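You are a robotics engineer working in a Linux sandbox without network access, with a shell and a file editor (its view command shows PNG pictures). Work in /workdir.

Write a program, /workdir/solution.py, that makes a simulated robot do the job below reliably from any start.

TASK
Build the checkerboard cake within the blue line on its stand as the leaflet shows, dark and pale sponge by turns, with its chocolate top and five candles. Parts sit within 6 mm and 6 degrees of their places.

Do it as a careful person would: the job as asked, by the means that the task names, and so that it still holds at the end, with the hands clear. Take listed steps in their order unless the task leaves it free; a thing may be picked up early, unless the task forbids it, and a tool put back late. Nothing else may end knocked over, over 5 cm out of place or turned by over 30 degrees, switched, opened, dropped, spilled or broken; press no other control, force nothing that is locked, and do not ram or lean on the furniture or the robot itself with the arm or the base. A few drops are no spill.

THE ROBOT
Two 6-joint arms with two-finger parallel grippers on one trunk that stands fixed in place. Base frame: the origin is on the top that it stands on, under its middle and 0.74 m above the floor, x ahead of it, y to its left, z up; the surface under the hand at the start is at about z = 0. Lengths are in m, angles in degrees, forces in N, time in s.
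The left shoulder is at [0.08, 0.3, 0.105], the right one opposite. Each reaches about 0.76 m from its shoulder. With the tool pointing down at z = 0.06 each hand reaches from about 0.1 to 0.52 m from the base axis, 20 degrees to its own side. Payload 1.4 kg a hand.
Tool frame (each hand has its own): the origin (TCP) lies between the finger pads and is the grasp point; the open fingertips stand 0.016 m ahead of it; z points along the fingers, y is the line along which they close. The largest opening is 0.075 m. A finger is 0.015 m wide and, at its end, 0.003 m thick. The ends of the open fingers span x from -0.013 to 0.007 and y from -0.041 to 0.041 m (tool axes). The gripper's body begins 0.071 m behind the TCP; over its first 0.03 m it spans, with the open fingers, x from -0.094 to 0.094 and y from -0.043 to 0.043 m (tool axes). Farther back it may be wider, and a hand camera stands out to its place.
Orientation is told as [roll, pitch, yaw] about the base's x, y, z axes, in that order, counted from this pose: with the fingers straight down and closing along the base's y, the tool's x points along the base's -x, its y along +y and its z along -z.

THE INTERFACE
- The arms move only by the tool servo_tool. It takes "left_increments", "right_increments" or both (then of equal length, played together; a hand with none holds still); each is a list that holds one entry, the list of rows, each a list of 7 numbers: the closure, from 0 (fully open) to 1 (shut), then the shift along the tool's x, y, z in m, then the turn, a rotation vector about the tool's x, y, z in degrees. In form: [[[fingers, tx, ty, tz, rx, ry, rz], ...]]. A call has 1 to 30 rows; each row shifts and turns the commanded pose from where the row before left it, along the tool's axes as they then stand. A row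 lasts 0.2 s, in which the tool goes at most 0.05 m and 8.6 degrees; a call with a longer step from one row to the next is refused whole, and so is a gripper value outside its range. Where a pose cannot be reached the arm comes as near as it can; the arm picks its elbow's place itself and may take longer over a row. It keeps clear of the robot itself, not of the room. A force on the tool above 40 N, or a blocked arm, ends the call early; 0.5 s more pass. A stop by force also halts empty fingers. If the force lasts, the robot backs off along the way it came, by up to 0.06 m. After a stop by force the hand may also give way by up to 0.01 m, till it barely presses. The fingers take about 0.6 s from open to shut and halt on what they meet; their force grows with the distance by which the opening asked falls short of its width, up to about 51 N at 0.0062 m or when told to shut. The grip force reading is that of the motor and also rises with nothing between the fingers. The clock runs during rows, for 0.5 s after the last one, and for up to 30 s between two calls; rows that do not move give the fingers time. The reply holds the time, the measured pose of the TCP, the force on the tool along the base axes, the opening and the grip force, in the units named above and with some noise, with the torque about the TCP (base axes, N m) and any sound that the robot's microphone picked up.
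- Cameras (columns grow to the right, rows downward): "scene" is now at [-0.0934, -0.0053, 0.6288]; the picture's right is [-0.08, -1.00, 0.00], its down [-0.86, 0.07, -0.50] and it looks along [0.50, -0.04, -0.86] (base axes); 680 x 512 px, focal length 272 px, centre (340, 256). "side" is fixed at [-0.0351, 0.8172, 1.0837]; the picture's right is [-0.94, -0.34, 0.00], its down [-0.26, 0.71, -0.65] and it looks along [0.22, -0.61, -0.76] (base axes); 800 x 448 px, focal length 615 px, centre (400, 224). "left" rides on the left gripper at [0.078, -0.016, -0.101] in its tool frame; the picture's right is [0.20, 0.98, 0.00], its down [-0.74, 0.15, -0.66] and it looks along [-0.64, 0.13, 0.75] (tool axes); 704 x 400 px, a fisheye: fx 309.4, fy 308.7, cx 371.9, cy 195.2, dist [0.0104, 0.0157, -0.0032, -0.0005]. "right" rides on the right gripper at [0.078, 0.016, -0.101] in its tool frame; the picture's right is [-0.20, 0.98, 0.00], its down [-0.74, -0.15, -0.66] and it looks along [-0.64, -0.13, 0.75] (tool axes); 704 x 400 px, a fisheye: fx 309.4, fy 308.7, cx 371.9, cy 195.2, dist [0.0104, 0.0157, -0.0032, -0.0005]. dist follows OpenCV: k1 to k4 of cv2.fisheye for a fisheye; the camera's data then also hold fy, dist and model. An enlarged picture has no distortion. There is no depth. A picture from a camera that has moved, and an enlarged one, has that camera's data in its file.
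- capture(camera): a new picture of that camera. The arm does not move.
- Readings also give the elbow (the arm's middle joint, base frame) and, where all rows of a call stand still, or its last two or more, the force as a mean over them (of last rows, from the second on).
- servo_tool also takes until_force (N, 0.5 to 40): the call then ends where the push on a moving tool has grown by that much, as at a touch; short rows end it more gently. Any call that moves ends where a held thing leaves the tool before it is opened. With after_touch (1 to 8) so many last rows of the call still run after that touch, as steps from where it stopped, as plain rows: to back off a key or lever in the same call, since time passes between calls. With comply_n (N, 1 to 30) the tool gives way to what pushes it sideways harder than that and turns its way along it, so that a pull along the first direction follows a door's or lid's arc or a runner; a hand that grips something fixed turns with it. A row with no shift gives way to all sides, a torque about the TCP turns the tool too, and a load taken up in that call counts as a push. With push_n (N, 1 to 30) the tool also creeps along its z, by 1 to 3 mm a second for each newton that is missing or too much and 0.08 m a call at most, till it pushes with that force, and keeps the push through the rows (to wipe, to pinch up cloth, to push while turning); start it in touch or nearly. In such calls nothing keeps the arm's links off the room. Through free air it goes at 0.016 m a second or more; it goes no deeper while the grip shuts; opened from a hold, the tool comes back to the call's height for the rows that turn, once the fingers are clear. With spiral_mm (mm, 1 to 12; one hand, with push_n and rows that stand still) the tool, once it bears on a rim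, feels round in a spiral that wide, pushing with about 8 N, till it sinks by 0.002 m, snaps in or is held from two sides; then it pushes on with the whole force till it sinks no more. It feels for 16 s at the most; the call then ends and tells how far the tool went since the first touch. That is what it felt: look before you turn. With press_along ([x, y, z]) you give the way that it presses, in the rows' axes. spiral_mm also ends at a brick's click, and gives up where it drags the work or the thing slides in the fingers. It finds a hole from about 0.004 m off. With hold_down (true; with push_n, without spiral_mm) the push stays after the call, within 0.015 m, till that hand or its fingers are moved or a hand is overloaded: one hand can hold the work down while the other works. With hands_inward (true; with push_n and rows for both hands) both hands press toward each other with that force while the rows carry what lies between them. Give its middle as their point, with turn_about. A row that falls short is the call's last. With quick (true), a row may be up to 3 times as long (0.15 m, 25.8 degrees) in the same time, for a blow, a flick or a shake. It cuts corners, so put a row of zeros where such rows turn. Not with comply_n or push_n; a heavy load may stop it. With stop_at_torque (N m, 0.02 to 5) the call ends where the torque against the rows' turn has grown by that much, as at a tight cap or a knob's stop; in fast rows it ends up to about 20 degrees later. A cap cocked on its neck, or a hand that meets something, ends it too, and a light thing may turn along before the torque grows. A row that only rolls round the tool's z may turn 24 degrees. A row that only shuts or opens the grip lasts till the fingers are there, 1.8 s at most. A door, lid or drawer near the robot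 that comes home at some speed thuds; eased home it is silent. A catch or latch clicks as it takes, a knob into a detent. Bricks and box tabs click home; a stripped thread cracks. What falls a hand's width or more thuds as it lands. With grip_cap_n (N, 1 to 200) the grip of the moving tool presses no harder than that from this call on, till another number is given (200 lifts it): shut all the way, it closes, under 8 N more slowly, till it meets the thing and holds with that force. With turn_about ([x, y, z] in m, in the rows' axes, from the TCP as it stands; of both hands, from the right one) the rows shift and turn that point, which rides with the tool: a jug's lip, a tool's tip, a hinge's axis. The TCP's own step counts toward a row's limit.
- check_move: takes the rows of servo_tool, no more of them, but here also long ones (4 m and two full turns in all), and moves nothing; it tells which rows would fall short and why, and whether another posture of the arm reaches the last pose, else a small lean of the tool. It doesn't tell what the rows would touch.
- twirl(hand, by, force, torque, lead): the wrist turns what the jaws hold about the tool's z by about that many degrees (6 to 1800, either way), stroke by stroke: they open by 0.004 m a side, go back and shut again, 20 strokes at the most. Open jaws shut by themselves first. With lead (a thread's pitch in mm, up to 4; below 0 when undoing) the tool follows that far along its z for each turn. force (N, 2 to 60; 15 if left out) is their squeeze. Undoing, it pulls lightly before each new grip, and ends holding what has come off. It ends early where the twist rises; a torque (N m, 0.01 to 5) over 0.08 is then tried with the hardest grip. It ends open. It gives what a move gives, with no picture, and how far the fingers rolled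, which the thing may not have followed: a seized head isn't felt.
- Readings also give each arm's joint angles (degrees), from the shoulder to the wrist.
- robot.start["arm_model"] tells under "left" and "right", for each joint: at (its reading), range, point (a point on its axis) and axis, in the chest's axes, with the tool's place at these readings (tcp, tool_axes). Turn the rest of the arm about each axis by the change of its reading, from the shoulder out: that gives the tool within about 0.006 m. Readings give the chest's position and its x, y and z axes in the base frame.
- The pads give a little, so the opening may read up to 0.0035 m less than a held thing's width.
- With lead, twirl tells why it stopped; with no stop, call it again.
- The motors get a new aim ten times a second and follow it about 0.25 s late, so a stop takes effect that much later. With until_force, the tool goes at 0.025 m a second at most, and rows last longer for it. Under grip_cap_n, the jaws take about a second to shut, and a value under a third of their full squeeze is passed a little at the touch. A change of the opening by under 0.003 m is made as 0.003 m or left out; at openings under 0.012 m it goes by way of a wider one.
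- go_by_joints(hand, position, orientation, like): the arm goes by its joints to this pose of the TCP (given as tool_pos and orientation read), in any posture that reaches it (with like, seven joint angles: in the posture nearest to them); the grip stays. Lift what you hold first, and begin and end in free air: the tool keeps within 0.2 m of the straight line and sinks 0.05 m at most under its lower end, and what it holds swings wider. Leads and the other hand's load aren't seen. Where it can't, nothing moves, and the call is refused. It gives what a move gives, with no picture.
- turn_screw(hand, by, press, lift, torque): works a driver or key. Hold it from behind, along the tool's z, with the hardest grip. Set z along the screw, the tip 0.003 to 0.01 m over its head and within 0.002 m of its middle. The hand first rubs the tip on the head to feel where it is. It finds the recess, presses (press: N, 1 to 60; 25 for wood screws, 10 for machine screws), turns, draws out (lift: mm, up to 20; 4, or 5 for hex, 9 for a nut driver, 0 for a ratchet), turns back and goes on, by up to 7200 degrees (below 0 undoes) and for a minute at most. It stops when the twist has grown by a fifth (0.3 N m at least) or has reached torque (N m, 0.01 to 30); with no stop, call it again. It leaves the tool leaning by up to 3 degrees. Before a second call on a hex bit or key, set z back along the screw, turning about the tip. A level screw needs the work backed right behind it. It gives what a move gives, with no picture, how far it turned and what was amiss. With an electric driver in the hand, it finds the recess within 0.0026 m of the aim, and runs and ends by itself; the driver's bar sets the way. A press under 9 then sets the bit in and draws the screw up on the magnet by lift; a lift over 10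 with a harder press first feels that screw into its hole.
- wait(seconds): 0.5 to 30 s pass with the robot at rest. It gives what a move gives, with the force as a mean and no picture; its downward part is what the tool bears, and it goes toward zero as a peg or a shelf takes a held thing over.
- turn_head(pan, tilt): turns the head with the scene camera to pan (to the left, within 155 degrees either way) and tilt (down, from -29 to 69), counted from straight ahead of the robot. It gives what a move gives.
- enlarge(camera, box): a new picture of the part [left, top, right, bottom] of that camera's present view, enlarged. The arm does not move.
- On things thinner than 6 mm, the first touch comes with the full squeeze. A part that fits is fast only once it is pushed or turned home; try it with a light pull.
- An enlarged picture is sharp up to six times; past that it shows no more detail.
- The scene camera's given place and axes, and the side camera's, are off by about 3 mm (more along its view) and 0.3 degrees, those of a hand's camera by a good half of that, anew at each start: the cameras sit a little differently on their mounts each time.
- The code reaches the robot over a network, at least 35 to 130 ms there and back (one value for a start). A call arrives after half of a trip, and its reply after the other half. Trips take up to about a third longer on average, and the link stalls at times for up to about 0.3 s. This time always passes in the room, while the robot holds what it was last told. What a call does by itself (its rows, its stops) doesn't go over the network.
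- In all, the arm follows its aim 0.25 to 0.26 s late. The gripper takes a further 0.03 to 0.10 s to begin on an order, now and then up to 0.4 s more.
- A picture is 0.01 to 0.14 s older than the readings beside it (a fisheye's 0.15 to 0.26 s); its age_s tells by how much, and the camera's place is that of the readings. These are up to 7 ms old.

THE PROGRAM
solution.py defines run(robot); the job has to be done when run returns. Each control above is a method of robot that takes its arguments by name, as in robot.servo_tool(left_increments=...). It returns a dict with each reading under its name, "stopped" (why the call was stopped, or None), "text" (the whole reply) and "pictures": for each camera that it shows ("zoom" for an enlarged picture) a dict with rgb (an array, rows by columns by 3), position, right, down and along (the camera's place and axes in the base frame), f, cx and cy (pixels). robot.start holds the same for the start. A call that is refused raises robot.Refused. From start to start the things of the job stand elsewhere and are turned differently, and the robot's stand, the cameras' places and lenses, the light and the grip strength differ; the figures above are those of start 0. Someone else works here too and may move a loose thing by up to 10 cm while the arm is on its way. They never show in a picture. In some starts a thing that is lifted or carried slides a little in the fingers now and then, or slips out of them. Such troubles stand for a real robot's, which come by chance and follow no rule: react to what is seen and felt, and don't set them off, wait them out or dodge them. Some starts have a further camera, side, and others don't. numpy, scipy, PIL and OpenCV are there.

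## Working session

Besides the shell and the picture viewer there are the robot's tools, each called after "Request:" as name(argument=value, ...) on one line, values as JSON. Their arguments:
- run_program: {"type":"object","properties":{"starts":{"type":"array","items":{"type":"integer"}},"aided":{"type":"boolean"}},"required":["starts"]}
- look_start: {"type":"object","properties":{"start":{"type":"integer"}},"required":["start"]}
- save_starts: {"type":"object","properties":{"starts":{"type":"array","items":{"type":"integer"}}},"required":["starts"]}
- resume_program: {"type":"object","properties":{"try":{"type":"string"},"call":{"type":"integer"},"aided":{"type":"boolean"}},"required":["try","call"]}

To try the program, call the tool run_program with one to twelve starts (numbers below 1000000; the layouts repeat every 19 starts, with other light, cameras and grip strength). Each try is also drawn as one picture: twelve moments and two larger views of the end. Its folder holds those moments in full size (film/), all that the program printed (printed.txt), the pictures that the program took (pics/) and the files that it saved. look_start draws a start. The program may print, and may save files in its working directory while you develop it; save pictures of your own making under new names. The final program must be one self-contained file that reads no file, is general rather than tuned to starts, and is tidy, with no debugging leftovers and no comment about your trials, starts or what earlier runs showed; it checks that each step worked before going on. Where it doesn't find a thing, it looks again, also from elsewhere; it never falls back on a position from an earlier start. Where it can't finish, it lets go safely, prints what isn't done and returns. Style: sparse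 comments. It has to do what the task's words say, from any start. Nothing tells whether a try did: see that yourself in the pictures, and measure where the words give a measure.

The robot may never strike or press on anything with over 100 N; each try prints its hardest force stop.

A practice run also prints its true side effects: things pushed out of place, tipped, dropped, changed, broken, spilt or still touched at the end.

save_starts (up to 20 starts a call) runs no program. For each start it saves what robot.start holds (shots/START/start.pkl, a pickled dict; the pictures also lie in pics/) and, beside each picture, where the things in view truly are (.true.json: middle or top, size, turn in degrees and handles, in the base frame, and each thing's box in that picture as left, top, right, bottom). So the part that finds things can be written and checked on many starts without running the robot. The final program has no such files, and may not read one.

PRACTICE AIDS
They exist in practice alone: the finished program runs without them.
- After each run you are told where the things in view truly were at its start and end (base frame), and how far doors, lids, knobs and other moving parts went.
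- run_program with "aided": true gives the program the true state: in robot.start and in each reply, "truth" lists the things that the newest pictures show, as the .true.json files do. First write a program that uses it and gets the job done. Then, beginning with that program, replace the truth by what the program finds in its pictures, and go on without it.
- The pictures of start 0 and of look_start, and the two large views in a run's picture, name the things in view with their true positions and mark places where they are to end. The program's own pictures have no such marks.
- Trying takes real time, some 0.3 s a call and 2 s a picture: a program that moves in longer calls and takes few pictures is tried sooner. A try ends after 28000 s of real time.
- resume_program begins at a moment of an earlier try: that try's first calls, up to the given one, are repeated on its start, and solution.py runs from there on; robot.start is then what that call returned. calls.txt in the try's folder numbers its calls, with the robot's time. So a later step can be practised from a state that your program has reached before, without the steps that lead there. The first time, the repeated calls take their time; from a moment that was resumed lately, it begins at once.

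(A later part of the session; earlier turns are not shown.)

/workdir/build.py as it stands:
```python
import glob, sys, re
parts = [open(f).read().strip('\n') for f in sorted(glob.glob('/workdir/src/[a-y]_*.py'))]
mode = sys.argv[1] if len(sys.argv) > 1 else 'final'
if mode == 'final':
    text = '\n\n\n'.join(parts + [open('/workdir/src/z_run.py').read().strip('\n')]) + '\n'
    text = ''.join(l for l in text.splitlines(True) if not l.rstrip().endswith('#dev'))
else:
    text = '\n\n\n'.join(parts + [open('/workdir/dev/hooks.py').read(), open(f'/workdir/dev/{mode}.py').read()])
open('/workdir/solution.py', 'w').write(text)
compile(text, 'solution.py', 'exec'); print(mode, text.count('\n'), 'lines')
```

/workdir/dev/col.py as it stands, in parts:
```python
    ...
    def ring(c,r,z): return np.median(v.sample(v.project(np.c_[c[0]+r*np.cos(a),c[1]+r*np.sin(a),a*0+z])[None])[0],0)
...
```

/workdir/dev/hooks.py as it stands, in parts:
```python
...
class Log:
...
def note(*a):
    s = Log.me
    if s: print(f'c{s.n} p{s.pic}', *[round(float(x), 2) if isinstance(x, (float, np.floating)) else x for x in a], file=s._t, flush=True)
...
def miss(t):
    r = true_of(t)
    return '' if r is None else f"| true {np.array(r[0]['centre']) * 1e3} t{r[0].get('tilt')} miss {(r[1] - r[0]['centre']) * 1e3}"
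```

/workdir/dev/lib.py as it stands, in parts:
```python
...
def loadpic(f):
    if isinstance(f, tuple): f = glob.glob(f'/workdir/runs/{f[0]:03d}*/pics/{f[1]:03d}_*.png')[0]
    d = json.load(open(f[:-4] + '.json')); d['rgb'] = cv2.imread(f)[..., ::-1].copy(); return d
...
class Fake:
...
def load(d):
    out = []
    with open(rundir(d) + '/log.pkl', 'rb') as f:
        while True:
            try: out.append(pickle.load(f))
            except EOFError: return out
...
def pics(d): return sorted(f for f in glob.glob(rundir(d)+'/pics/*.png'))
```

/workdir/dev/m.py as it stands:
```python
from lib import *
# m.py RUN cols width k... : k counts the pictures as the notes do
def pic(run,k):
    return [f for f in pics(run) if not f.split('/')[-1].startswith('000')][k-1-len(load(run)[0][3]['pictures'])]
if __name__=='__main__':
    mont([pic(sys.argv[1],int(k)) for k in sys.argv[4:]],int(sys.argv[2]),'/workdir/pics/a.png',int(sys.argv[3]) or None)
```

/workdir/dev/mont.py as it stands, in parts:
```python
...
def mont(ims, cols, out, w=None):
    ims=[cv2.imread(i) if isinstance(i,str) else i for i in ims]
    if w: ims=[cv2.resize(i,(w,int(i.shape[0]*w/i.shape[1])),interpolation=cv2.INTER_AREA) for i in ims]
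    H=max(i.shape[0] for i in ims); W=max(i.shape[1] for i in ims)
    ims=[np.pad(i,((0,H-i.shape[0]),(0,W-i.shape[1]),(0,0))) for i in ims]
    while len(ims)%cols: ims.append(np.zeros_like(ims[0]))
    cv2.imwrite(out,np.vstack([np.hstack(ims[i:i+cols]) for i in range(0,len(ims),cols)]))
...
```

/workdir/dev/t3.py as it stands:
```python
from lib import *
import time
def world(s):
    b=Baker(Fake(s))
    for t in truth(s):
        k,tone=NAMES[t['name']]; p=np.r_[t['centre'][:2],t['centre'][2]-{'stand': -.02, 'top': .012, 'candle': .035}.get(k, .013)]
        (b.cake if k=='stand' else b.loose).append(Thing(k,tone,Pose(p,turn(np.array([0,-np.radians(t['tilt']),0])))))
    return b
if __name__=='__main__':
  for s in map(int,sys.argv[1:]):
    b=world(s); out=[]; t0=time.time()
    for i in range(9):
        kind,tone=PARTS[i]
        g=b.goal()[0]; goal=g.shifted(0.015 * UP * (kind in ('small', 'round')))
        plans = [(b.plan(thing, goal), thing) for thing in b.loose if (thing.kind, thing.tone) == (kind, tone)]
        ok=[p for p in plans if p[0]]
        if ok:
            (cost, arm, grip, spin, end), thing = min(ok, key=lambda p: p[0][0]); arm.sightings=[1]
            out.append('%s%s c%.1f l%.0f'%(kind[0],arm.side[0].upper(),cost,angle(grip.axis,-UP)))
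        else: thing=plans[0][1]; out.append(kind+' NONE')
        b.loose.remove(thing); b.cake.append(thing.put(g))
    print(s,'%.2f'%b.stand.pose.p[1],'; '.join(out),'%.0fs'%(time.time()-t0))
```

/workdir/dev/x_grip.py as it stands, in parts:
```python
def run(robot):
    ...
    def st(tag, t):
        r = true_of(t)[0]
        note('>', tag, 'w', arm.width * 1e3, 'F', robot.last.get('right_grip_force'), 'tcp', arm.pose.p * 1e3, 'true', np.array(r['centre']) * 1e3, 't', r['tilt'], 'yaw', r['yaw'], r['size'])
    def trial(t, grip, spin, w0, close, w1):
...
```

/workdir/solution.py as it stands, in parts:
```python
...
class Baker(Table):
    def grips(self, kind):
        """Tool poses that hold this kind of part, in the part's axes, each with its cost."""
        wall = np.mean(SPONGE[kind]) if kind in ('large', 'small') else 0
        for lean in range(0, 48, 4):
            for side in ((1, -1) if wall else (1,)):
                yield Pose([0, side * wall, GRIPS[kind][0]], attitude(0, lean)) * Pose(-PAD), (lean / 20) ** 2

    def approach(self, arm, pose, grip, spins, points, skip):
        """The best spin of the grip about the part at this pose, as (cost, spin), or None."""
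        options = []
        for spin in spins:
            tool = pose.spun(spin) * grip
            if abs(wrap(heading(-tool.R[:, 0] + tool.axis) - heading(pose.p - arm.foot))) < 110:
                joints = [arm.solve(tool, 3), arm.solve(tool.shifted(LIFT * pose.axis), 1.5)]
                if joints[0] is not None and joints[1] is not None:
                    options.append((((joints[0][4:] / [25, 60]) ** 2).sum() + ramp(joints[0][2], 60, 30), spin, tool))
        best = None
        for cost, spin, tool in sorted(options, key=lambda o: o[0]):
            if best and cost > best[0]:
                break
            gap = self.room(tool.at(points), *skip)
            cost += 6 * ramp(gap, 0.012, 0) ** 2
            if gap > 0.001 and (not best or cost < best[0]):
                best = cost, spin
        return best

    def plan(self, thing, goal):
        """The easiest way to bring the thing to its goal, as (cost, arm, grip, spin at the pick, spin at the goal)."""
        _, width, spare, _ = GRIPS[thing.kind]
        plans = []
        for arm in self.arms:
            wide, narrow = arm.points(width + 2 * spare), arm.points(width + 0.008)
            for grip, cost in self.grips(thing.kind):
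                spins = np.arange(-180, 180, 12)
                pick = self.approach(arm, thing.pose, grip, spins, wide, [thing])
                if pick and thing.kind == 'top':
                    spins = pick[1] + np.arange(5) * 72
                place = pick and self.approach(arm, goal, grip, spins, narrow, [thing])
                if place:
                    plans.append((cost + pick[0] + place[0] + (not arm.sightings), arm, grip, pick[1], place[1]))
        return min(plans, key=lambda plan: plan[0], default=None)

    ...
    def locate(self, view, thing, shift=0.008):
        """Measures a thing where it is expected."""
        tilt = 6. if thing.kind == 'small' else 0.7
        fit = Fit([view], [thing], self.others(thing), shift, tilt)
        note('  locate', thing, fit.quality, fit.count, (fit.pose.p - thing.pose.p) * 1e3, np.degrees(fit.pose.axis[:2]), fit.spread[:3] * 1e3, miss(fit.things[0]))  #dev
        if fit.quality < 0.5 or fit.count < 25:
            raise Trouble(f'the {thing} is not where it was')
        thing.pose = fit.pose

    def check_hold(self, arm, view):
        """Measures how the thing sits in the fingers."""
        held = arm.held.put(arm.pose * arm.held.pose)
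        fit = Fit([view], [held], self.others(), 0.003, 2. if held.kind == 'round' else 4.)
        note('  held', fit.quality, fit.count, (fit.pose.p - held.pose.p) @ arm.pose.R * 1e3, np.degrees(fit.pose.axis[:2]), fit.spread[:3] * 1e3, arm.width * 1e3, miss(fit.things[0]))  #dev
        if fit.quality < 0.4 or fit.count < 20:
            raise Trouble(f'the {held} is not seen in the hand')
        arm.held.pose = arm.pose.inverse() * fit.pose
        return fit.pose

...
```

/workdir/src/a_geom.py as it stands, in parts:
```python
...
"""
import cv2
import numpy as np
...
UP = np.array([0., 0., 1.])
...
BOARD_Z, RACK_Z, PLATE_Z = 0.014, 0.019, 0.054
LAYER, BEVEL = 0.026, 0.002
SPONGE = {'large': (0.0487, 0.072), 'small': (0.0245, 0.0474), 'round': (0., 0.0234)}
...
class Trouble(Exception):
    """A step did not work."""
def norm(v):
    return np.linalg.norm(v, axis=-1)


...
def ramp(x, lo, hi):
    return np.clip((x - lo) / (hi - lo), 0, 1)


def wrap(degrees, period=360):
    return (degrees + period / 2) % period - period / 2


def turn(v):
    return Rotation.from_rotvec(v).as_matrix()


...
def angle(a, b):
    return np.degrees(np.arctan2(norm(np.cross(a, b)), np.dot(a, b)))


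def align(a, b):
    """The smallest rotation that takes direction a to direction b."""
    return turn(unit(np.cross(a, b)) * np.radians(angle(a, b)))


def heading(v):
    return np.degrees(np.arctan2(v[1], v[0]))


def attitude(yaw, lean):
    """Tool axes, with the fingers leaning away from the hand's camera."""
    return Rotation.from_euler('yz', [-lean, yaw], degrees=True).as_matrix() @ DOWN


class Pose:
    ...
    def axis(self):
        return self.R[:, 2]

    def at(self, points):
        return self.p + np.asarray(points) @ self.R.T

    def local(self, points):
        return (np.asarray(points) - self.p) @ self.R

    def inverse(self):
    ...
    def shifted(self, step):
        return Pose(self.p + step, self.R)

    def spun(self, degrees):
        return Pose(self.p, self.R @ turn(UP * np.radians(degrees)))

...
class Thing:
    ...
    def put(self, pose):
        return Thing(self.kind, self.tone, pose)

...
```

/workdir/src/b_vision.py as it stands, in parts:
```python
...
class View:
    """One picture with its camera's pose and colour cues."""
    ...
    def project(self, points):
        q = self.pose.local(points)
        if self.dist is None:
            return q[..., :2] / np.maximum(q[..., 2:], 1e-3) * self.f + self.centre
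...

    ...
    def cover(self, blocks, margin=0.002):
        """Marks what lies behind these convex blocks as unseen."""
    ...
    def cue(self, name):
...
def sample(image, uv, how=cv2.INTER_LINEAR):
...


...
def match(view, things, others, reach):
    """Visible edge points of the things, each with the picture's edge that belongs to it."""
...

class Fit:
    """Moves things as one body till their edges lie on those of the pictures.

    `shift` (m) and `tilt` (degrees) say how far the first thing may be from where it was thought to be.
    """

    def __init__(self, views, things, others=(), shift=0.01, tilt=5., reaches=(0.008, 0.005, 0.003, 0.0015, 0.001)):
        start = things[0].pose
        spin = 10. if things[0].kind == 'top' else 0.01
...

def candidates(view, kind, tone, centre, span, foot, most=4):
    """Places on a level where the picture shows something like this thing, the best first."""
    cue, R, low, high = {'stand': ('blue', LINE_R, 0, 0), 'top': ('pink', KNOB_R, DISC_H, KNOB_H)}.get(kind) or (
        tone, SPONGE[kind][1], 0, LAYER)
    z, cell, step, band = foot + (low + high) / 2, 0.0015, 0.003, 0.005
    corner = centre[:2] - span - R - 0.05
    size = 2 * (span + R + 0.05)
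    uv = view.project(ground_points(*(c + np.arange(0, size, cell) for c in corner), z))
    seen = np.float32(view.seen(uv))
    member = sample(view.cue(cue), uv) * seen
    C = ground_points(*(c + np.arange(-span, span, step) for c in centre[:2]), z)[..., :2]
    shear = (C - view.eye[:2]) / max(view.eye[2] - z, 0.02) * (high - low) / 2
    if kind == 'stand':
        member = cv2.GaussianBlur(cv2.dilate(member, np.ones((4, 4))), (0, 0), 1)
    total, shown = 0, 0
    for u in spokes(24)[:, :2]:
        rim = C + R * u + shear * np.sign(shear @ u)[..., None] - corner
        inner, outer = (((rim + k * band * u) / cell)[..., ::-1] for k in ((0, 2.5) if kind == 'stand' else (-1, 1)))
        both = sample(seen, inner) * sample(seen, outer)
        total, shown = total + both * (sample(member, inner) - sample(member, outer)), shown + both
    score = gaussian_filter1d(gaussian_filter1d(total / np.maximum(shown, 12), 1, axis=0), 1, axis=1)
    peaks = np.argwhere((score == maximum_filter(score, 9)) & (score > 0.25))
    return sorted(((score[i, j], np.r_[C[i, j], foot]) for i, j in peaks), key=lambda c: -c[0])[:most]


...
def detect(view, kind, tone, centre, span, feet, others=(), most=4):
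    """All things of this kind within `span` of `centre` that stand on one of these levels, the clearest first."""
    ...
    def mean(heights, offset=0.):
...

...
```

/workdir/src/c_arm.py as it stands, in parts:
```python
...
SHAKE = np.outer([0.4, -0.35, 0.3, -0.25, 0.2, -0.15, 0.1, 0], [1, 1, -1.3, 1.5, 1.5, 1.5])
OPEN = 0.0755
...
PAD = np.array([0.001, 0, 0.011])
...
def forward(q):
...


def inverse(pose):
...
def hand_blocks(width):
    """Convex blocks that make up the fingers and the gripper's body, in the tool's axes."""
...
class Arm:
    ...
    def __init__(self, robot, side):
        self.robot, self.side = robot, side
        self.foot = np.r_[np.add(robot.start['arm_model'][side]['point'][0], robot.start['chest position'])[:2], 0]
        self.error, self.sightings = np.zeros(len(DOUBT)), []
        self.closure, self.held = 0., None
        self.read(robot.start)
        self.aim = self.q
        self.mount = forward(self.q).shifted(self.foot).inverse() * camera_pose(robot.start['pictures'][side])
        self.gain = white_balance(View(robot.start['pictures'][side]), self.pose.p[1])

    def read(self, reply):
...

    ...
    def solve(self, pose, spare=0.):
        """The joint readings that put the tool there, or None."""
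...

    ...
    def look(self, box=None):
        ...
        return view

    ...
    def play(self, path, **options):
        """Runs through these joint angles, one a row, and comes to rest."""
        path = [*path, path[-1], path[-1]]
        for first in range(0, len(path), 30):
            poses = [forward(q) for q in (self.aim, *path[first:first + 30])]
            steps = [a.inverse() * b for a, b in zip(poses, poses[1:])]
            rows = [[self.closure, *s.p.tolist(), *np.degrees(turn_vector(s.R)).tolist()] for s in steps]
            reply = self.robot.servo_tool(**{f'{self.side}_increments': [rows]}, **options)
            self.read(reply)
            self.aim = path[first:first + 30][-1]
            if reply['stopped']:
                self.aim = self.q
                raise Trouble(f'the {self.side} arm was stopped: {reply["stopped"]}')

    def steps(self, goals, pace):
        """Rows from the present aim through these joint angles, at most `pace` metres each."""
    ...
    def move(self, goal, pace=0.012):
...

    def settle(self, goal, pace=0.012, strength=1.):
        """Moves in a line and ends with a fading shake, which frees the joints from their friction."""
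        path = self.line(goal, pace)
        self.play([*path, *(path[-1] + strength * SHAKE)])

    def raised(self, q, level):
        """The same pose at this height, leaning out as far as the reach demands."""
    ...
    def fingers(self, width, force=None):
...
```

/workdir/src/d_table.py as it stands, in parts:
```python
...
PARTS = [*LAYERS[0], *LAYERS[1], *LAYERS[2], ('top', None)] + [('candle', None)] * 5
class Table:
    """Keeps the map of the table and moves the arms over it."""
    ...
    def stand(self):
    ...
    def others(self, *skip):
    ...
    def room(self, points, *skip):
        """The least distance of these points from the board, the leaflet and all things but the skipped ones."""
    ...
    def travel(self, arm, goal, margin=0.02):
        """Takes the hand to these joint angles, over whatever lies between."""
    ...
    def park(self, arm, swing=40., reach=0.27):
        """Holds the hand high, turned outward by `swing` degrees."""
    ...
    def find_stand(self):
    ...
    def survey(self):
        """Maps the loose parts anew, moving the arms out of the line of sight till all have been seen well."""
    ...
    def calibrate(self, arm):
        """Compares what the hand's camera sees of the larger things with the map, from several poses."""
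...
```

View /workdir/pics/a.png

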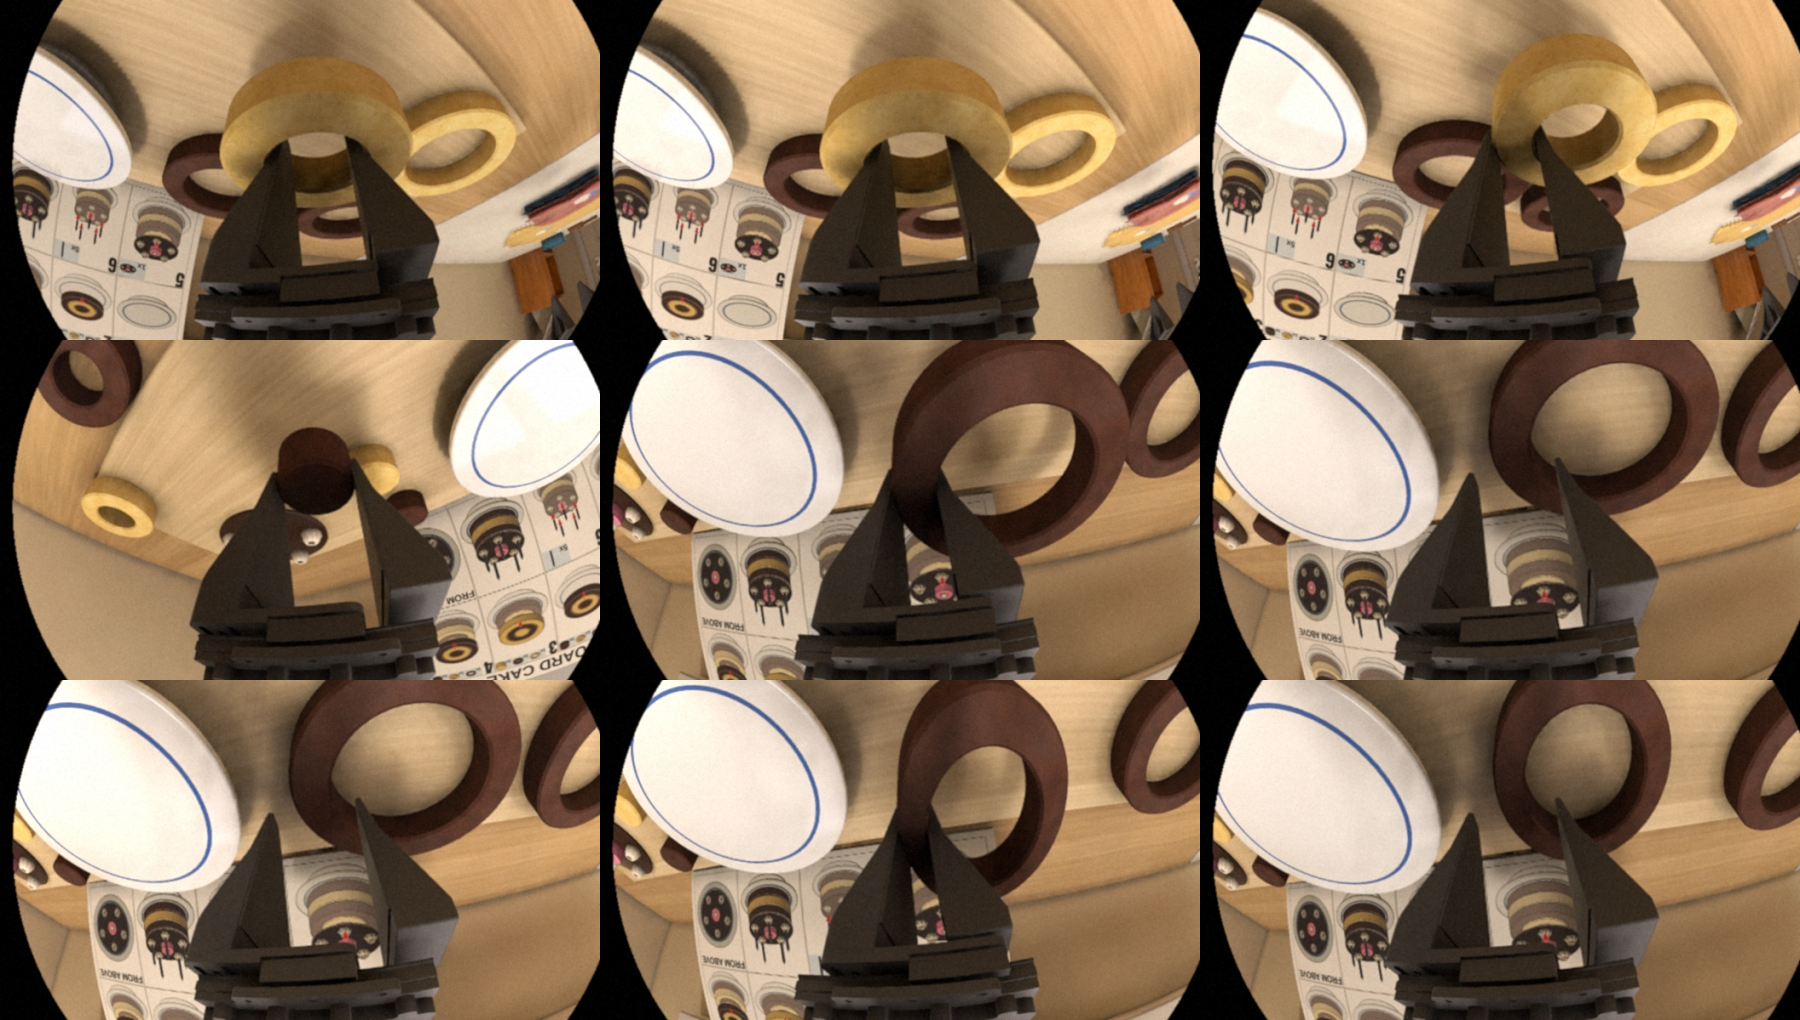

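```bash
cd /workdir; python3 - <<'E'
def sub(p,*pairs):
    s=open(p).read()
    for a,b in zip(pairs[::2],pairs[1::2]):
        assert a in s,(p,a); s=s.replace(a,b)
    open(p,'w').write(s)
sub('src/a_geom.py',"return (np.asarray(points) - self.p) @ self.R\n","return (np.asarray(points) - self.p) @ np.linalg.inv(self.R).T\n")
s=open('src/b_vision.py').read()
a=s.index('class Fit:'); b=s.index('def candidates')
s=s[:a]+'''def squashed(jaws, share):
    """The map that shrinks a soft thing to this share of its size along the line on which the jaws close."""
    return jaws * Pose(0 * UP, np.diag([1, share, 1])) * jaws.inverse()


class Fit:
    """Moves things as one body till their edges lie on those of the pictures.

    `shift` (m) and `tilt` (degrees) say how far the first thing may be from where it was thought to be.
    A soft thing that is held in `jaws` looks squashed to about the share `squash`, which is fitted too.
    """

    def __init__(self, views, things, others=(), shift=0.01, tilt=5., reaches=(0.008, 0.005, 0.003, 0.0015, 0.001),
                 jaws=None, squash=1.):
        start = things[0].pose
        spin = 10. if things[0].kind == 'top' else 0.01
        sigma = np.r_[shift * np.ones(3), np.radians([tilt, tilt, spin]), 0.05]
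        x = np.zeros(7)
        self.things, self.quality, self.count, self.spread = things, 0., 0, np.ones(7)

        def motion(x, shown=True):
            moved = start * Pose(x[:3], turn(x[3:6])) * start.inverse()
            return squashed(jaws, squash + x[6]) * moved if jaws and shown else moved

        def misses(x):
            uv = np.concatenate([view.project(motion(x).at(P)) for view, P in zip(views, points)])
            return ((uv - data[:, 3:5]) * data[:, 5:7]).sum(1)

        for reach in reaches:
            found = [match(view, [thing.put(motion(x) * thing.pose) for thing in things], others, reach) for view in views]
            data, points = np.concatenate(found), [motion(x).local(rows[:, :3]) for rows in found]
            if len(data) < 12:
                return
            noise = np.maximum(0.5, 0.25 * reach * data[:, 8])
            for _ in range(5):
                e = misses(x)
                J = np.array([misses(x + 1e-6 * step) - e for step in np.eye(7)]).T / 1e-6
                w = data[:, 7] / (1 + (e / noise) ** 2) / (2 * noise) ** 2
                information = J.T @ (J * w[:, None]) + np.diag(sigma ** -2.)
                x = x - np.linalg.solve(information, J.T @ (w * e) + x / sigma ** 2)
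        self.things, self.squash = [thing.put(motion(x, False) * thing.pose) for thing in things], squash + x[6]
        good = data[:, 7] * (abs(misses(x)) < np.maximum(1., 0.0005 * data[:, 8]))
        self.quality, self.count = good.mean(), good.sum()
        self.spread = np.sqrt(np.diag(np.linalg.inv(information)))

    @property
    def pose(self):
        return self.things[0].pose


'''+s[b:]
open('src/b_vision.py','w').write(s)
sub('src/c_arm.py',"""        self.closure, self.held = 0., None
        self.read(robot.start)
        self.aim = self.q
""","""        self.closure, self.held, self.squash = 0., None, 1.
        self.read(robot.start)
        self.aim, self.sent, self.slack = self.q, self.q, np.zeros(6)
""","""        path = [*path, path[-1], path[-1]]
        for first in range(0, len(path), 30):
            poses = [forward(q) for q in (self.aim, *path[first:first + 30])]
""","""        self.aim = path[-1]
        path = np.array([*path, self.aim, self.aim]) - self.slack
        for part in np.split(path, range(30, len(path), 30)):
            poses = [forward(q) for q in (self.sent, *part)]
""","""            self.aim = path[first:first + 30][-1]
            if reply['stopped']:
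                self.aim = self.q
""","""            self.sent = part[-1]
            if reply['stopped']:
                self.aim, self.sent, self.slack = self.q, self.q, np.zeros(6)
""","""        self.play([*path, *(path[-1] + strength * SHAKE)])
""","""        self.play([*path, *(path[-1] + strength * SHAKE)])
        self.slack = np.clip(self.slack + 0.4 * (self.q - self.aim), -1.5, 1.5)
""")
E
cat > dev/sub.py <<'E'
def sub(p,*pairs):
    p='/workdir/src/'+p if '/' not in p else p
    s=open(p).read()
    for a,b in zip(pairs[::2],pairs[1::2]):
        assert s.count(a)==1,(p,s.count(a),a); s=s.replace(a,b)
    open(p,'w').write(s)
def between(p,a,b,new):
    p='/workdir/src/'+p
    s=open(p).read(); i=s.index(a); j=s.index(b,i+1) if b else len(s)
    open(p,'w').write(s[:i]+new+s[j:])
E
cat > src/e_baker.py <<'E'
# ---------------------------------------------------------------- the job

Hold = namedtuple('Hold', 'height ready width asked force free')
# Height of the pads over the part's foot; opening on the way in, on the part and as asked; force; opening to let go.
# Large rings are taken by the wall, small ones from inside, and rounds by their upper half, which stays above the ring.
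HOLDS = {'large': Hold(0.0085, 0.043, 0.0233, 0., 6., 0.033), 'small': Hold(0.0105, 0.012, 0.030, 0.035, 200., 0.018),
         'round': Hold(0.0195, 0.066, 0.0468, 0., 4., 0.053), 'top': Hold(0.0125, 0.058, 0.0388, 0., 6., 0.048),
         'candle': Hold(0.052, 0.03, 0.0078, 0., 6., 0.02)}
LIFT = 0.04


class Baker(Table):
    def grips(self, kind):
        """Tool poses that hold this kind of part, in the part's axes, each with its cost."""
        for lean in range(0, 48, 4):
            for side in (np.mean(SPONGE[kind]) * np.array([1, -1]) if kind == 'large' else [0]):
                yield Pose([0, side, HOLDS[kind].height], attitude(0, lean)) * Pose(-PAD), ((lean - 12) / 14) ** 2

    def approach(self, arm, pose, grip, spins, points, skip):
        """The best spin of the grip about the part at this pose, as (cost, spin), or None."""
        options = []
        for spin in spins:
            tool = pose.spun(spin) * grip
            if abs(wrap(heading(tool.axis - tool.R[:, 0]) - heading(pose.p - arm.foot))) < 110:
                joints = [arm.solve(tool, 3), arm.solve(tool.shifted(LIFT * pose.axis), 1.5)]
                if joints[0] is not None and joints[1] is not None:
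                    options.append((((joints[0][4:] / [25, 60]) ** 2).sum() + ramp(joints[0][2], 60, 30), spin, tool))
        best = None
        for cost, spin, tool in sorted(options, key=lambda o: o[0]):
            if best and cost > best[0]:
                break
            cost += 8 * ramp(self.room(tool.shifted(0.01 * UP).at(points), *skip), 0.011, 0.002) ** 2
            if (not best or cost < best[0]) and self.room(tool.at(points), *skip) > 0.001:
                best = cost, spin
        return best

    def plan(self, thing, goal):
        """The easiest way to bring the thing to its goal, as (cost, arm, grip, spin at the pick, spin at the goal)."""
        hold, plans = HOLDS[thing.kind], []
        for arm in self.arms:
            ready, free = arm.points(max(hold.ready, hold.width)), arm.points(max(hold.free, hold.width))
            for grip, cost in self.grips(thing.kind):
                spins = np.arange(-180, 180, 12)
                pick = self.approach(arm, thing.pose, grip, spins, ready, [thing])
                if pick and thing.kind == 'top':
                    spins = pick[1] + np.arange(5) * 72
                place = pick and self.approach(arm, goal, grip, spins, free, [thing])
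                if place:
                    plans.append((cost + pick[0] + place[0] + (not arm.sightings), arm, grip, pick[1], place[1]))
        return min(plans, key=lambda plan: plan[0], default=None)

    def use(self, arm):
        for other in self.arms:
            if other is not arm:
                self.park(other)
        if not arm.sightings:
            self.calibrate(arm)

    def locate(self, view, thing, shift=0.008):
        """Measures a thing where it is expected."""
        tilt = 6. if thing.kind == 'small' else 0.7
        fit = Fit([view], [thing], self.others(thing), shift, tilt)
        note('  locate', thing, fit.quality, fit.count, (fit.pose.p - thing.pose.p) * 1e3, np.degrees(fit.pose.axis[:2]), fit.spread[:3] * 1e3, miss(fit.things[0]))  #dev
        if fit.quality < 0.45 or fit.count < 25:
            raise Trouble(f'the {thing} is not where it was')
        thing.pose = fit.pose

    def check_hold(self, arm, view):
        """Measures how the thing sits in the fingers."""
        held = arm.held.put(arm.pose * arm.held.pose)
        jaws = arm.pose if held.kind in ('large', 'round') else None
        fit = Fit([view], [held], self.others(), 0.003, 2. if held.kind == 'round' else 4., jaws=jaws, squash=arm.squash)
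        note('  held', fit.quality, fit.count, (fit.pose.p - held.pose.p) @ arm.pose.R * 1e3, np.degrees(fit.pose.axis[:2]), fit.spread[:3] * 1e3, arm.width * 1e3, getattr(fit, 'squash', 0), miss(fit.things[0]))  #dev
        if fit.quality < 0.35 or fit.count < 20:
            raise Trouble(f'the {held} is not seen in the hand')
        arm.held.pose, arm.squash = arm.pose.inverse() * fit.pose, fit.squash
        return fit.pose

    def pick(self, arm, thing, grip, spin):
        hold = HOLDS[thing.kind]
        arm.closure = 1 - hold.ready / OPEN
        self.travel(arm, arm.solve((thing.pose.spun(spin) * grip).shifted(LIFT * thing.pose.axis), -2))
        for height in (0.026, 0):
            self.locate(arm.look(), thing)
            arm.settle((thing.pose.spun(spin) * grip).shifted(height * thing.pose.axis))
            note('  off', (arm.pose.p - arm.tool(arm.aim).p) * 1e3, arm.q - arm.aim, arm.slack)  #dev
        self.locate(arm.look(), thing)
        arm.fingers(hold.asked, hold.force)
        note('  gripped', arm.width * 1e3, Log.me.last[arm.side + '_grip_force'])  #dev
        self.loose.remove(thing)
        arm.held = thing.put(arm.pose.inverse() * thing.pose)
        arm.squash = min(arm.width / hold.width, 0.92) if thing.kind in ('large', 'round') else 1.
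        arm.move(arm.tool(arm.aim).shifted(0.03 * thing.pose.axis))
        self.check_hold(arm, arm.look())

    def goal(self):
        """Where the next part belongs, how far above that it is let go, and how far above it is lined up."""
        index = len(self.cake) - 1
        kind, last = PARTS[index][0], self.cake[-1]
        if kind in ('small', 'round'):
            return Pose(last.pose.p), 0.015 if kind == 'round' else 0.001, LAYER + 0.008
        return Pose(self.stand.pose.p + index // 3 * LAYER * UP), 0., 0.01

    def check_cake(self, arm, view, fresh=False):
        """Measures where the cake is, and its newest part within it."""
        held = [arm.held.put(squashed(arm.pose, arm.squash) * arm.pose * arm.held.pose)] if arm.held else []
        known = self.cake[:-1] if fresh else self.cake
        fit = Fit([view], known, held + self.cake[len(known):], 0.005, 0.5)
        note('  cake', fit.quality, fit.count, (fit.pose.p - self.stand.pose.p) * 1e3, np.degrees(fit.pose.axis[:2]), fit.spread[:3] * 1e3, miss(fit.things[0]))  #dev
        motion = fit.pose * self.stand.pose.inverse()
        for thing in self.cake:
            thing.pose = motion * thing.pose
        if len(self.cake) > 1:
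            last = self.cake[-1]
            fit = Fit([view], [last], held + self.cake[:-1], 0.003, 0.5, (0.004, 0.002, 0.0015, 0.001))
            note('  last', fit.quality, fit.count, (fit.pose.p - last.pose.p) * 1e3, 'rel', (fit.pose.p - self.stand.pose.p) * 1e3, np.degrees(fit.pose.axis[:2]), fit.spread[:3] * 1e3, miss(fit.things[0]))  #dev
            last.pose = fit.pose

    def place(self, arm, grip, spin, offset=0 * UP):
        kind = arm.held.kind
        goal, drop, hover = self.goal()
        self.travel(arm, arm.solve((goal.spun(spin) * grip).shifted((hover + 0.008) * UP), -2))
        for attempt in range(6):
            view = arm.look()
            held = self.check_hold(arm, view)
            self.check_cake(arm, view)
            goal = self.goal()[0].shifted(offset)
            error = held.p - goal.p - hover * UP
            note(' error', error * 1e3, angle(held.axis, self.stand.pose.axis))  #dev
            if norm(error[:2]) < 0.0008 and abs(error[2]) < 0.003 and angle(held.axis, self.stand.pose.axis) < 1.5:
                break
            R = goal.spun(72 * round(heading(held.R[:, 0]) / 72)).R if kind == 'top' else held.R
            arm.settle(Pose(goal.p + hover * UP, align(R[:, 2], self.stand.pose.axis) @ R) * arm.held.pose.inverse())
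            note('  off', (arm.pose.p - arm.tool(arm.aim).p) * 1e3, arm.q - arm.aim, arm.slack)  #dev
        arm.move(arm.tool(arm.aim).shifted((goal.p[2] + drop - held.p[2]) * UP), 0.003)
        view = arm.look()
        held = self.check_hold(arm, view)
        self.check_cake(arm, view)
        note(' down', (held.p - self.goal()[0].p) * 1e3, angle(held.axis, UP), (arm.pose.p - arm.tool(arm.aim).p) * 1e3)  #dev
        arm.fingers(HOLDS[kind].free)
        self.cake.append(arm.held.put(Pose(np.r_[held.p[:2], goal.p[2]], align(held.axis, self.stand.pose.axis) @ held.R)))
        arm.held = None
        arm.move(arm.tool(arm.aim).shifted(0.035 * UP))
        self.check_cake(arm, arm.look(), True)

    def add(self, offset=0 * UP):
        kind, tone = PARTS[len(self.cake) - 1]
        goal, drop, _ = self.goal()
        plans = [(self.plan(thing, goal.shifted(drop * UP)), thing) for thing in self.loose if (thing.kind, thing.tone) == (kind, tone)]
        (cost, arm, grip, spin, end), thing = min((p for p in plans if p[0]), key=lambda p: p[0][0])
        note('PLAN', thing, arm.side, cost, 'lean', angle(grip.axis, -UP), grip.p * 1e3, spin, end)  #dev
        self.use(arm)
        self.pick(arm, thing, grip, spin)
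        self.place(arm, grip, end, offset)
E
sed -i 's/^import cv2$/from collections import namedtuple\n\nimport cv2/' src/a_geom.py
cat > dev/x_layer.py <<'E'
def run(robot):
    robot = Log(robot)
    b = Baker(robot)
    b.find_stand(); b.survey()
    while len(b.cake) < 11:
        try: b.add()
        except Trouble as e:
            note('TROUBLE', e); print(e)
            if any(a.held for a in b.arms): return
            for a in b.arms: a.play(a.steps([a.raised(a.aim, .2)], .02))
            b.survey()
E
python3 build.py x_layer; cd dev; python3 t3.py 0 7 8 17
```

```text
x_layer 1015 lines
0 -0.07 lL c1.6 l20; sL c1.0 l24; rR c1.0 l12; lL c0.9 l24; sR c0.3 l16; rR c0.1 l16; lL c1.2 l24; sR c0.3 l20; rR c0.3 l20 2s
7 -0.12 lR c1.8 l20; sR c0.0 l12; rR c0.0 l12; lR c2.2 l28; sR c0.2 l12; rR c0.1 l16; lL c3.5 l32; sR c0.3 l16; rR c0.3 l20 2s
8 -0.19 lR c1.1 l16; sR c0.0 l12; rR c0.0 l12; lR c0.4 l20; sR c0.1 l12; rR c0.0 l12; large NONE; sR c0.3 l16; rR c0.2 l16 2s
17 -0.27 lR c1.0 l12; sR c0.0 l12; rR c0.0 l12; lR c0.0 l12; sR c0.1 l12; rR c0.1 l12; lR c1.1 l24; sR c0.0 l12; rR c0.1 l16 2s
```

Request:
run_program(starts=[0], aided=true)

```text
start 0: the program ran to its end; ended at 112 s after 66 calls; force stops 0; side effects: sponge small2 is still touched; picture: runs/011_start0/film.png
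truly, at the start (base frame, m): cake stand middle [0.417, -0.07, 0.034], turned -90.0 degrees; chocolate sponge round middle [0.312, -0.23, 0.027], turned -90.0 degrees; small vanilla sponge ring middle [0.241, -0.476, 0.027], turned 3.0 degrees; large chocolate sponge ring middle [0.454, 0.29, 0.027], turned -90.0 degrees; vanilla sponge round middle [0.397, -0.253, 0.027], turned 139.0 degrees; small chocolate sponge ring middle [0.22, -0.331, 0.027], turned 63.0 degrees; large vanilla sponge ring middle [0.29, 0.29, 0.027], turned -90.0 degrees; chocolate sponge round middle [0.479, -0.214, 0.027], turned 159.0 degrees; small vanilla sponge ring middle [0.292, 0.13, 0.027], turned -90.0 degrees; large chocolate sponge ring middle [0.452, 0.125, 0.027], turned -90.0 degrees; chocolate cake top middle [0.442, -0.4, 0.026], turned -90.0 degrees; birthday candle middle [0.244, 0.01, 0.054], turned -90.0 degrees; birthday candle middle [0.244, -0.035, 0.054], turned -90.0 degrees; birthday candle middle [0.244, -0.08, 0.054], turned -90.0 degrees; birthday candle middle [0.244, -0.125, 0.054], turned -90.0 degrees; birthday candle middle [0.244, -0.17, 0.054], turned -90.0 degrees
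truly, at the end (base frame, m): cake stand middle [0.417, -0.07, 0.034], turned -90.0 degrees; chocolate sponge round middle [0.312, -0.23, 0.027], turned -90.0 degrees; small vanilla sponge ring middle [0.241, -0.476, 0.027], turned 3.0 degrees; large chocolate sponge ring middle [0.417, -0.07, 0.067], turned -128.0 degrees; vanilla sponge round middle [0.397, -0.253, 0.027], turned 139.0 degrees; small chocolate sponge ring middle [0.22, -0.331, 0.027], turned 63.0 degrees; large vanilla sponge ring middle [0.29, 0.29, 0.027], turned -90.0 degrees; chocolate sponge round middle [0.479, -0.214, 0.027], turned 158.0 degrees; small vanilla sponge ring middle [0.417, -0.07, 0.097], turned -102.0 degrees; large chocolate sponge ring middle [0.452, 0.125, 0.027], turned -90.0 degrees; chocolate cake top middle [0.442, -0.4, 0.026], turned -90.0 degrees; birthday candle middle [0.244, 0.01, 0.054], turned -90.0 degrees; birthday candle middle [0.244, -0.035, 0.054], turned -90.0 degrees; birthday candle middle [0.244, -0.08, 0.054], turned -90.0 degrees; birthday candle middle [0.244, -0.125, 0.054], turned -90.0 degrees; birthday candle middle [0.244, -0.17, 0.054], turned -90.0 degrees
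the pale small is not seen in the hand
```

```bash
cd /workdir; grep -v 'locate\|learn\| off\|^c[0-9]* p[0-9]*   [dpct][a-z]* [a-z]* *\[' runs/011_start0/notes.txt | cut -c1-190 | head -120
```

```text
c6 p6 survey 0 5 89.93
c8 p7 survey 1 3 91.25
c10 p8 survey 2 1 91.25
c13 p9 survey 3 0 45.21
c16 p10 survey 4 0 80.88
c17 p10 PLAN dark large left 1.53 lean 20.0 [-2.8 60.4 19.2] 12 -24
c29 p16 calibrated left [-0.4  0.3 -0.8  0.3  1.9 -0.6 -2.2 -2.2  0.1  0.2 -0.4 -0.7  0.   0.   0. ]
c36 p19   gripped 26.9 0.0
c38 p20   held 0.92 124.0 [3.7 0.7 0.4] [ 3.9 -1.6] [0.4 0.3 0.3] 21.1 0.9 | true [448. 290.  48.] t4 miss [-0.8  0.7  0.1]
c40 p21   held 0.87 117.9 [ 0.3 -0.   0. ] [ 2.1 -3.8] [0.4 0.3 0.3] 21.1 0.89 | true [413. -64.  75.] t5 miss [-1.8 -0.3  2.5]
c40 p21   cake 0.83 26.49 [-0.6 -1.6  3.8] [-0.  -0.1] [0.2 0.4 1. ] | true [417. -70.  34.] t0 miss [-1.6 -0.1  3.8]
c40 p21  error [-4.6  6.7 -3.3] 4.21
c42 p22   held 0.89 121.0 [-0.4  0.1  0.2] [ 0.2 -0.6] [0.4 0.3 0.3] 21.1 0.89 | true [416. -68.  73.] t1 miss [-0.6  1.3  2.8]
c42 p22   cake 0.91 32.84 [ 1.3  0.7 -1.3] [0.1 0.1] [0.3 0.2 0.5] | true [417. -70.  34.] t0 miss [-0.3  0.6  2.4]
c42 p22  error [-1.4  2.8 -3.6] 0.7
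c44 p23   held 0.93 126.83 [0. 0. 0.] [ 0.3 -0.6] [0.4 0.3 0.3] 21.1 0.89 | true [417. -68.  74.] t1 miss [-0.9 -0.1  3.3]
c44 p23   cake 0.88 31.84 [-0.5 -0.6 -0.2] [0.2 0.1] [0.3 0.1 0.5] | true [417. -70.  34.] t0 miss [-0.8 -0.   2.2]
c44 p23  error [-0.2  2.  -1.9] 0.75
c46 p24   held 0.93 125.0 [0.1 0.  0.7] [ 0.1 -0.8] [0.4 0.3 0.3] 21.1 0.89 | true [416. -70.  74.] t1 miss [-0.3  0.2  2.8]
c46 p24   cake 0.94 34.0 [0.5 0.5 0.3] [0.2 0.2] [0.3 0.1 0.4] | true [417. -70.  34.] t0 miss [-0.3  0.4  2.6]
c46 p24  error [-1.1 -0.1 -2.8] 0.92
c48 p25   held 0.93 125.34 [-0.   0.1  0.3] [ 0.4 -0.2] [0.4 0.3 0.3] 21.1 0.89 | true [417. -70.  74.] t1 miss [-0.7  0.5  3. ]
c48 p25   cake 0.97 32.99 [-0.6 -0.6 -0.1] [0.3 0.2] [0.4 0.1 0.5] | true [417. -70.  34.] t0 miss [-1.  -0.2  2.5]
c48 p25  error [ 0.1  0.6 -2.5] 0.45
c50 p26   held 0.84 114.0 [ 0.2 -0.1 -0.2] [ 0.6 -0.3] [0.4 0.3 0.3] 21.1 0.89 | true [417. -70.  69.] t1 miss [-0.9  0.5  3. ]
c50 p26   cake 0.97 35.93 [ 0.   0.1 -0. ] [0.3 0.2] [0.3 0.1 0.4] | true [417. -70.  34.] t0 miss [-0.9 -0.1  2.5]
c50 p26  down [-0.2  0.6  2.5] 0.65 [-0.6 -0.1  0.1]
c53 p27   cake 0.79 14.17 [-0.1  0.8 -0.8] [0.3 0.2] [2.8 0.3 4. ] | true [417. -70.  34.] t0 miss [-1.1  0.7  1.7]
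c53 p27   last 0.89 130.26 [ 0.7 -0.2  0.1] rel [0.6 0.4 0.2] [0.2 0.4] [0.2 0.1 0.2] | true [417. -70.  67.] t0 miss [-0.3  1.3  1.9]
c53 p27 PLAN pale small left 0.83 lean 24.0 [-3.6  0.  21. ] -36 -48
c60 p30   gripped 30.4 0.1
c62 p31   held 0.76 83.01 [ 0.9 -0.2 -0.1] [ 1.3 -0.5] [0.2 0.1 0.1] 30.4 1.0 | true [290. 130.  53.] t1 miss [-0.3  0.2  2.5]
c64 p32   held 0.54 59.51 [ 0.2 -0.1  0.2] [ 1.1 -0.6] [0.3 0.2 0.2] 30.7 1.0 | true [417. -68. 106.] t1 miss [-1.1  0.9  2.8]
c64 p32   cake 0.86 100.25 [-0.5 -0.2  0.6] [0.3 0.3] [0.1 0.1 0.2] | true [417. -70.  34.] t0 miss [-1.5  0.5  2.3]
c64 p32   last 0.87 81.18 [-0.1  0.1  0. ] rel [0.5 0.5 0.2] [0.3 0.4] [0.2 0.1 0.2] | true [417. -70.  67.] t0 miss [-0.9  1.2  2.5]
c64 p32  error [-0.4  1.9  5.4] 1.24
c66 p33   held 0.32 35.53 [0.  0.  0.1] [ 0.6 -0.1] [0.3 0.2 0.2] 30.7 1.0 | true [417. -70.  97.] t1 miss [-0.5  1.6  3.6]
c66 p33 TROUBLE the pale small is not seen in the hand
```

```bash
cd /workdir/dev; cat > t6.py <<'E'
from m import *
t=Table(Fake(0)); ims=[]
for k in (30,33):
    v=View(loadpic(pic('011',k)),t.arms[1].gain)
    ims+=[v.rgb[...,::-1],cv2.cvtColor(np.uint8(v.cue('pale')*255),cv2.COLOR_GRAY2BGR)]
    r,g,b=cv2.split(np.log(v.image*np.float32(v.gain)+6))
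    ims.append(cv2.applyColorMap(np.uint8(np.clip(((g-b)-0.0*(r-g))*255/1.2,0,255)),cv2.COLORMAP_JET))
mont(ims,3,'../pics/a.png',640)
E
python3 t6.py
```

```text
(no output)
```

View /workdir/pics/a.png

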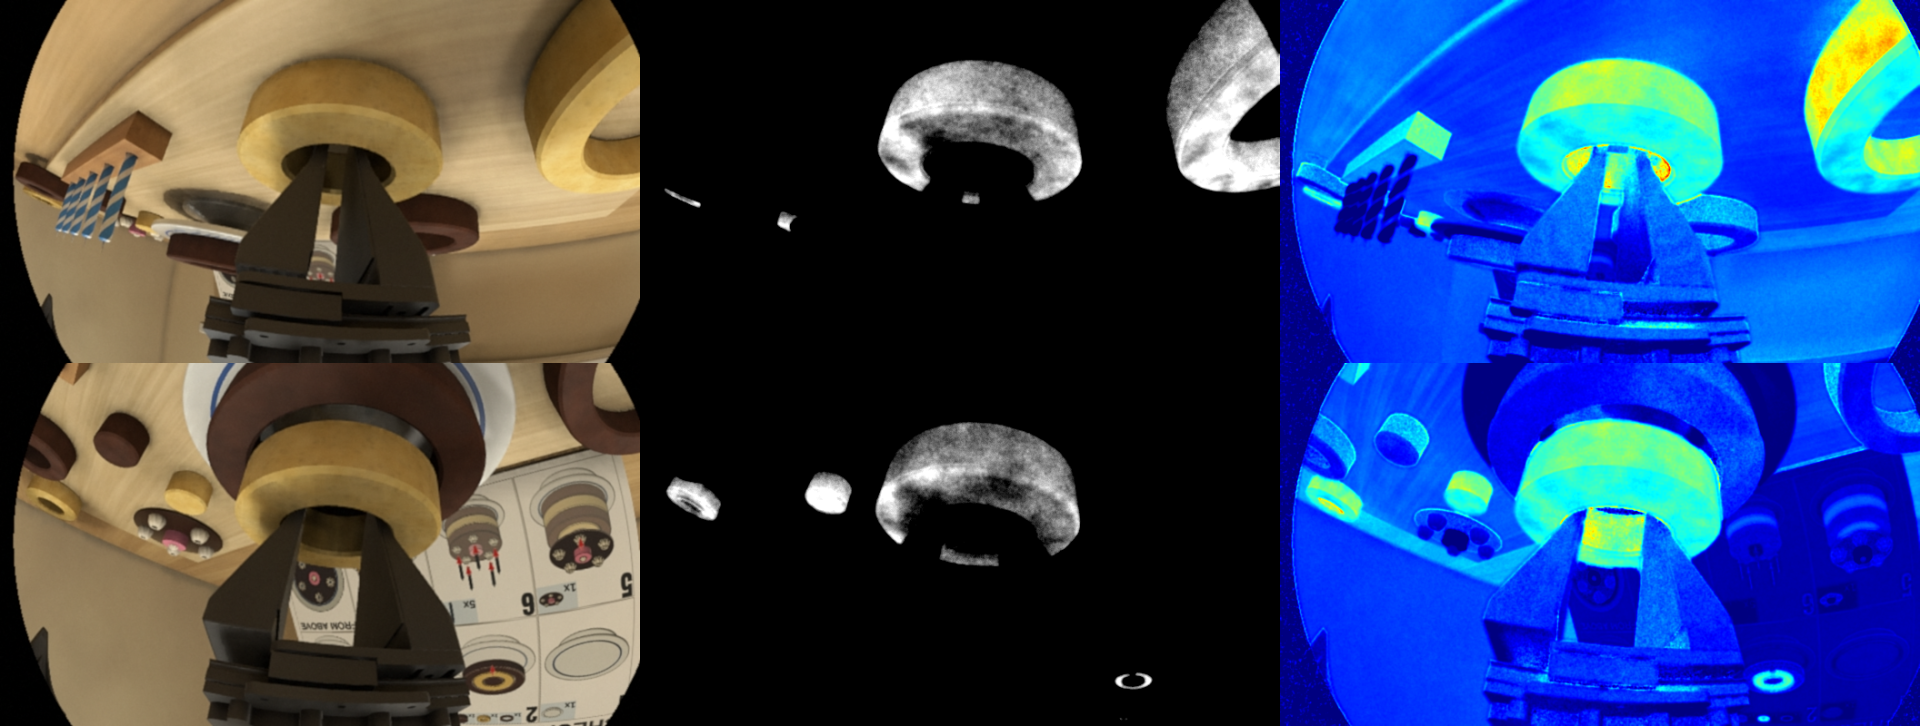

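```bash
cd /workdir/dev; cat > t7.py <<'E'
from m import *
import os
if not os.path.exists('pale.pkl'):
  D=[]
  def add(v,fits,tag):
    for f in fits:
        if f.quality<.5 or f.count<45: continue
        d=match(v,f.things,[],.001); uv=v.project(d[:,:3]); im=cv2.GaussianBlur(v.image,(0,0),.7)*np.float32(v.gain)
        D.append((tag,sample(im,uv-2.5*d[:,5:7]),sample(im,uv+2.5*d[:,5:7])))
  for s in (1,6,12,14,8,18,9,17):
    t=Table(Fake(s))
    for f in pics(f'007_start{s}')[-6:-4]:
        v=View(loadpic(f),t.gain); c=v.eye+v.pose.axis*(-.6/v.pose.axis[2])
        for k in ('large','small','round'): add(v,detect(v,k,'pale',c,.25,[BOARD_Z]),'scene')
  for s in range(19):
    t=Table(Fake(s))
    for a in t.arms:
        v=View(a.robot.start['pictures'][a.side],a.gain); v.cover([a.pose.at(b) for b in hand_blocks(a.width)])
        for k in ('large','small','round'): add(v,detect(v,k,'pale',v.eye+[.03,0,0],.2,[0,BOARD_Z,.028]),'hand')
  pickle.dump(D,open('pale.pkl','wb'))
D=pickle.load(open('pale.pkl','rb'))
def lab(c): return cv2.cvtColor(np.float32(np.clip(c/255,0,1))[None],cv2.COLOR_RGB2Lab)[0].T
def old(c): L,A,B=lab(c); return (B-.9*A)/(L+45)
def lc(k,o=6):
    def f(c): r,g,b=np.log(c+o).T; return g-b-k*(r-g)
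    return f
for name,f in [('old',old)]+[(f'lc{k},{o}',lc(k,o)) for k in (0,.5,1) for o in (6,20)]:
  for tag in ('scene','hand'):
    I=np.concatenate([f(d[1]) for d in D if d[0]==tag]); O=np.concatenate([f(d[2]) for d in D if d[0]==tag])
    print(name,tag,len(I),'in',np.percentile(I,[5,25,50,95])*100,'out',np.percentile(O,[5,50,75,95])*100,'diff',np.percentile(I-O,[5,10,25,50])*100)
E
python3 t7.py
```

```text
old scene 5410 in [25.08 27.48 30.86 33.37] out [14.49 17.93 19.7  21.48] diff [ 8.76  9.4  10.45 11.75]
old hand 2368 in [26.12 28.49 31.14 33.46] out [15.53 19.72 21.57 26.61] diff [ 4.05  6.06  8.73 11.02]
lc0,6 scene 5410 in [45.54 50.4  54.59 70.69] out [25.07 30.52 32.4  36.47] diff [13.63 15.5  18.6  23.25]
lc0,6 hand 2368 in [46.75 49.88 52.69 72.23] out [24.25 31.17 36.61 58.74] diff [-4.62  5.19 14.91 19.96]
lc0,20 scene 5410 in [41.7  45.81 48.74 56.52] out [21.85 26.82 28.44 31.62] diff [13.65 15.13 17.62 21.37]
lc0,20 hand 2368 in [42.9  45.45 47.43 58.6 ] out [22.09 28.14 31.65 48.19] diff [-0.89  6.28 14.17 18.14]
lc0.5,6 scene 5410 in [38.1  41.5  44.61 55.47] out [17.83 21.94 23.55 26.6 ] diff [14.26 15.69 18.12 21.87]
lc0.5,6 hand 2368 in [38.49 40.84 42.93 56.41] out [16.77 22.77 26.91 45.44] diff [-2.18  7.37 14.94 18.91]
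lc0.5,20 scene 5410 in [34.72 37.18 38.8  43.44] out [15.26 18.98 20.65 23.23] diff [13.89 14.93 16.87 19.65]
lc0.5,20 hand 2368 in [34.86 36.66 37.95 44.7 ] out [15.1  20.34 23.   36.88] diff [ 1.03  7.53 13.96 17.08]
lc1,6 scene 5410 in [30.04 32.48 34.25 40.75] out [ 9.92 13.46 15.1  17.61] diff [14.45 15.58 17.5  20.41]
lc1,6 hand 2368 in [29.69 31.38 32.62 40.76] out [ 9.14 14.35 17.26 32.19] diff [ 0.46  8.34 15.05 17.83]
lc1,20 scene 5410 in [25.36 27.39 28.85 32.16] out [ 8.11 11.36 13.08 15.19] diff [13.47 14.29 15.65 17.22]
lc1,20 hand 2368 in [24.68 27.12 28.5  32.45] out [ 7.98 12.57 14.72 25.55] diff [ 2.97  7.99 13.34 15.66]
```

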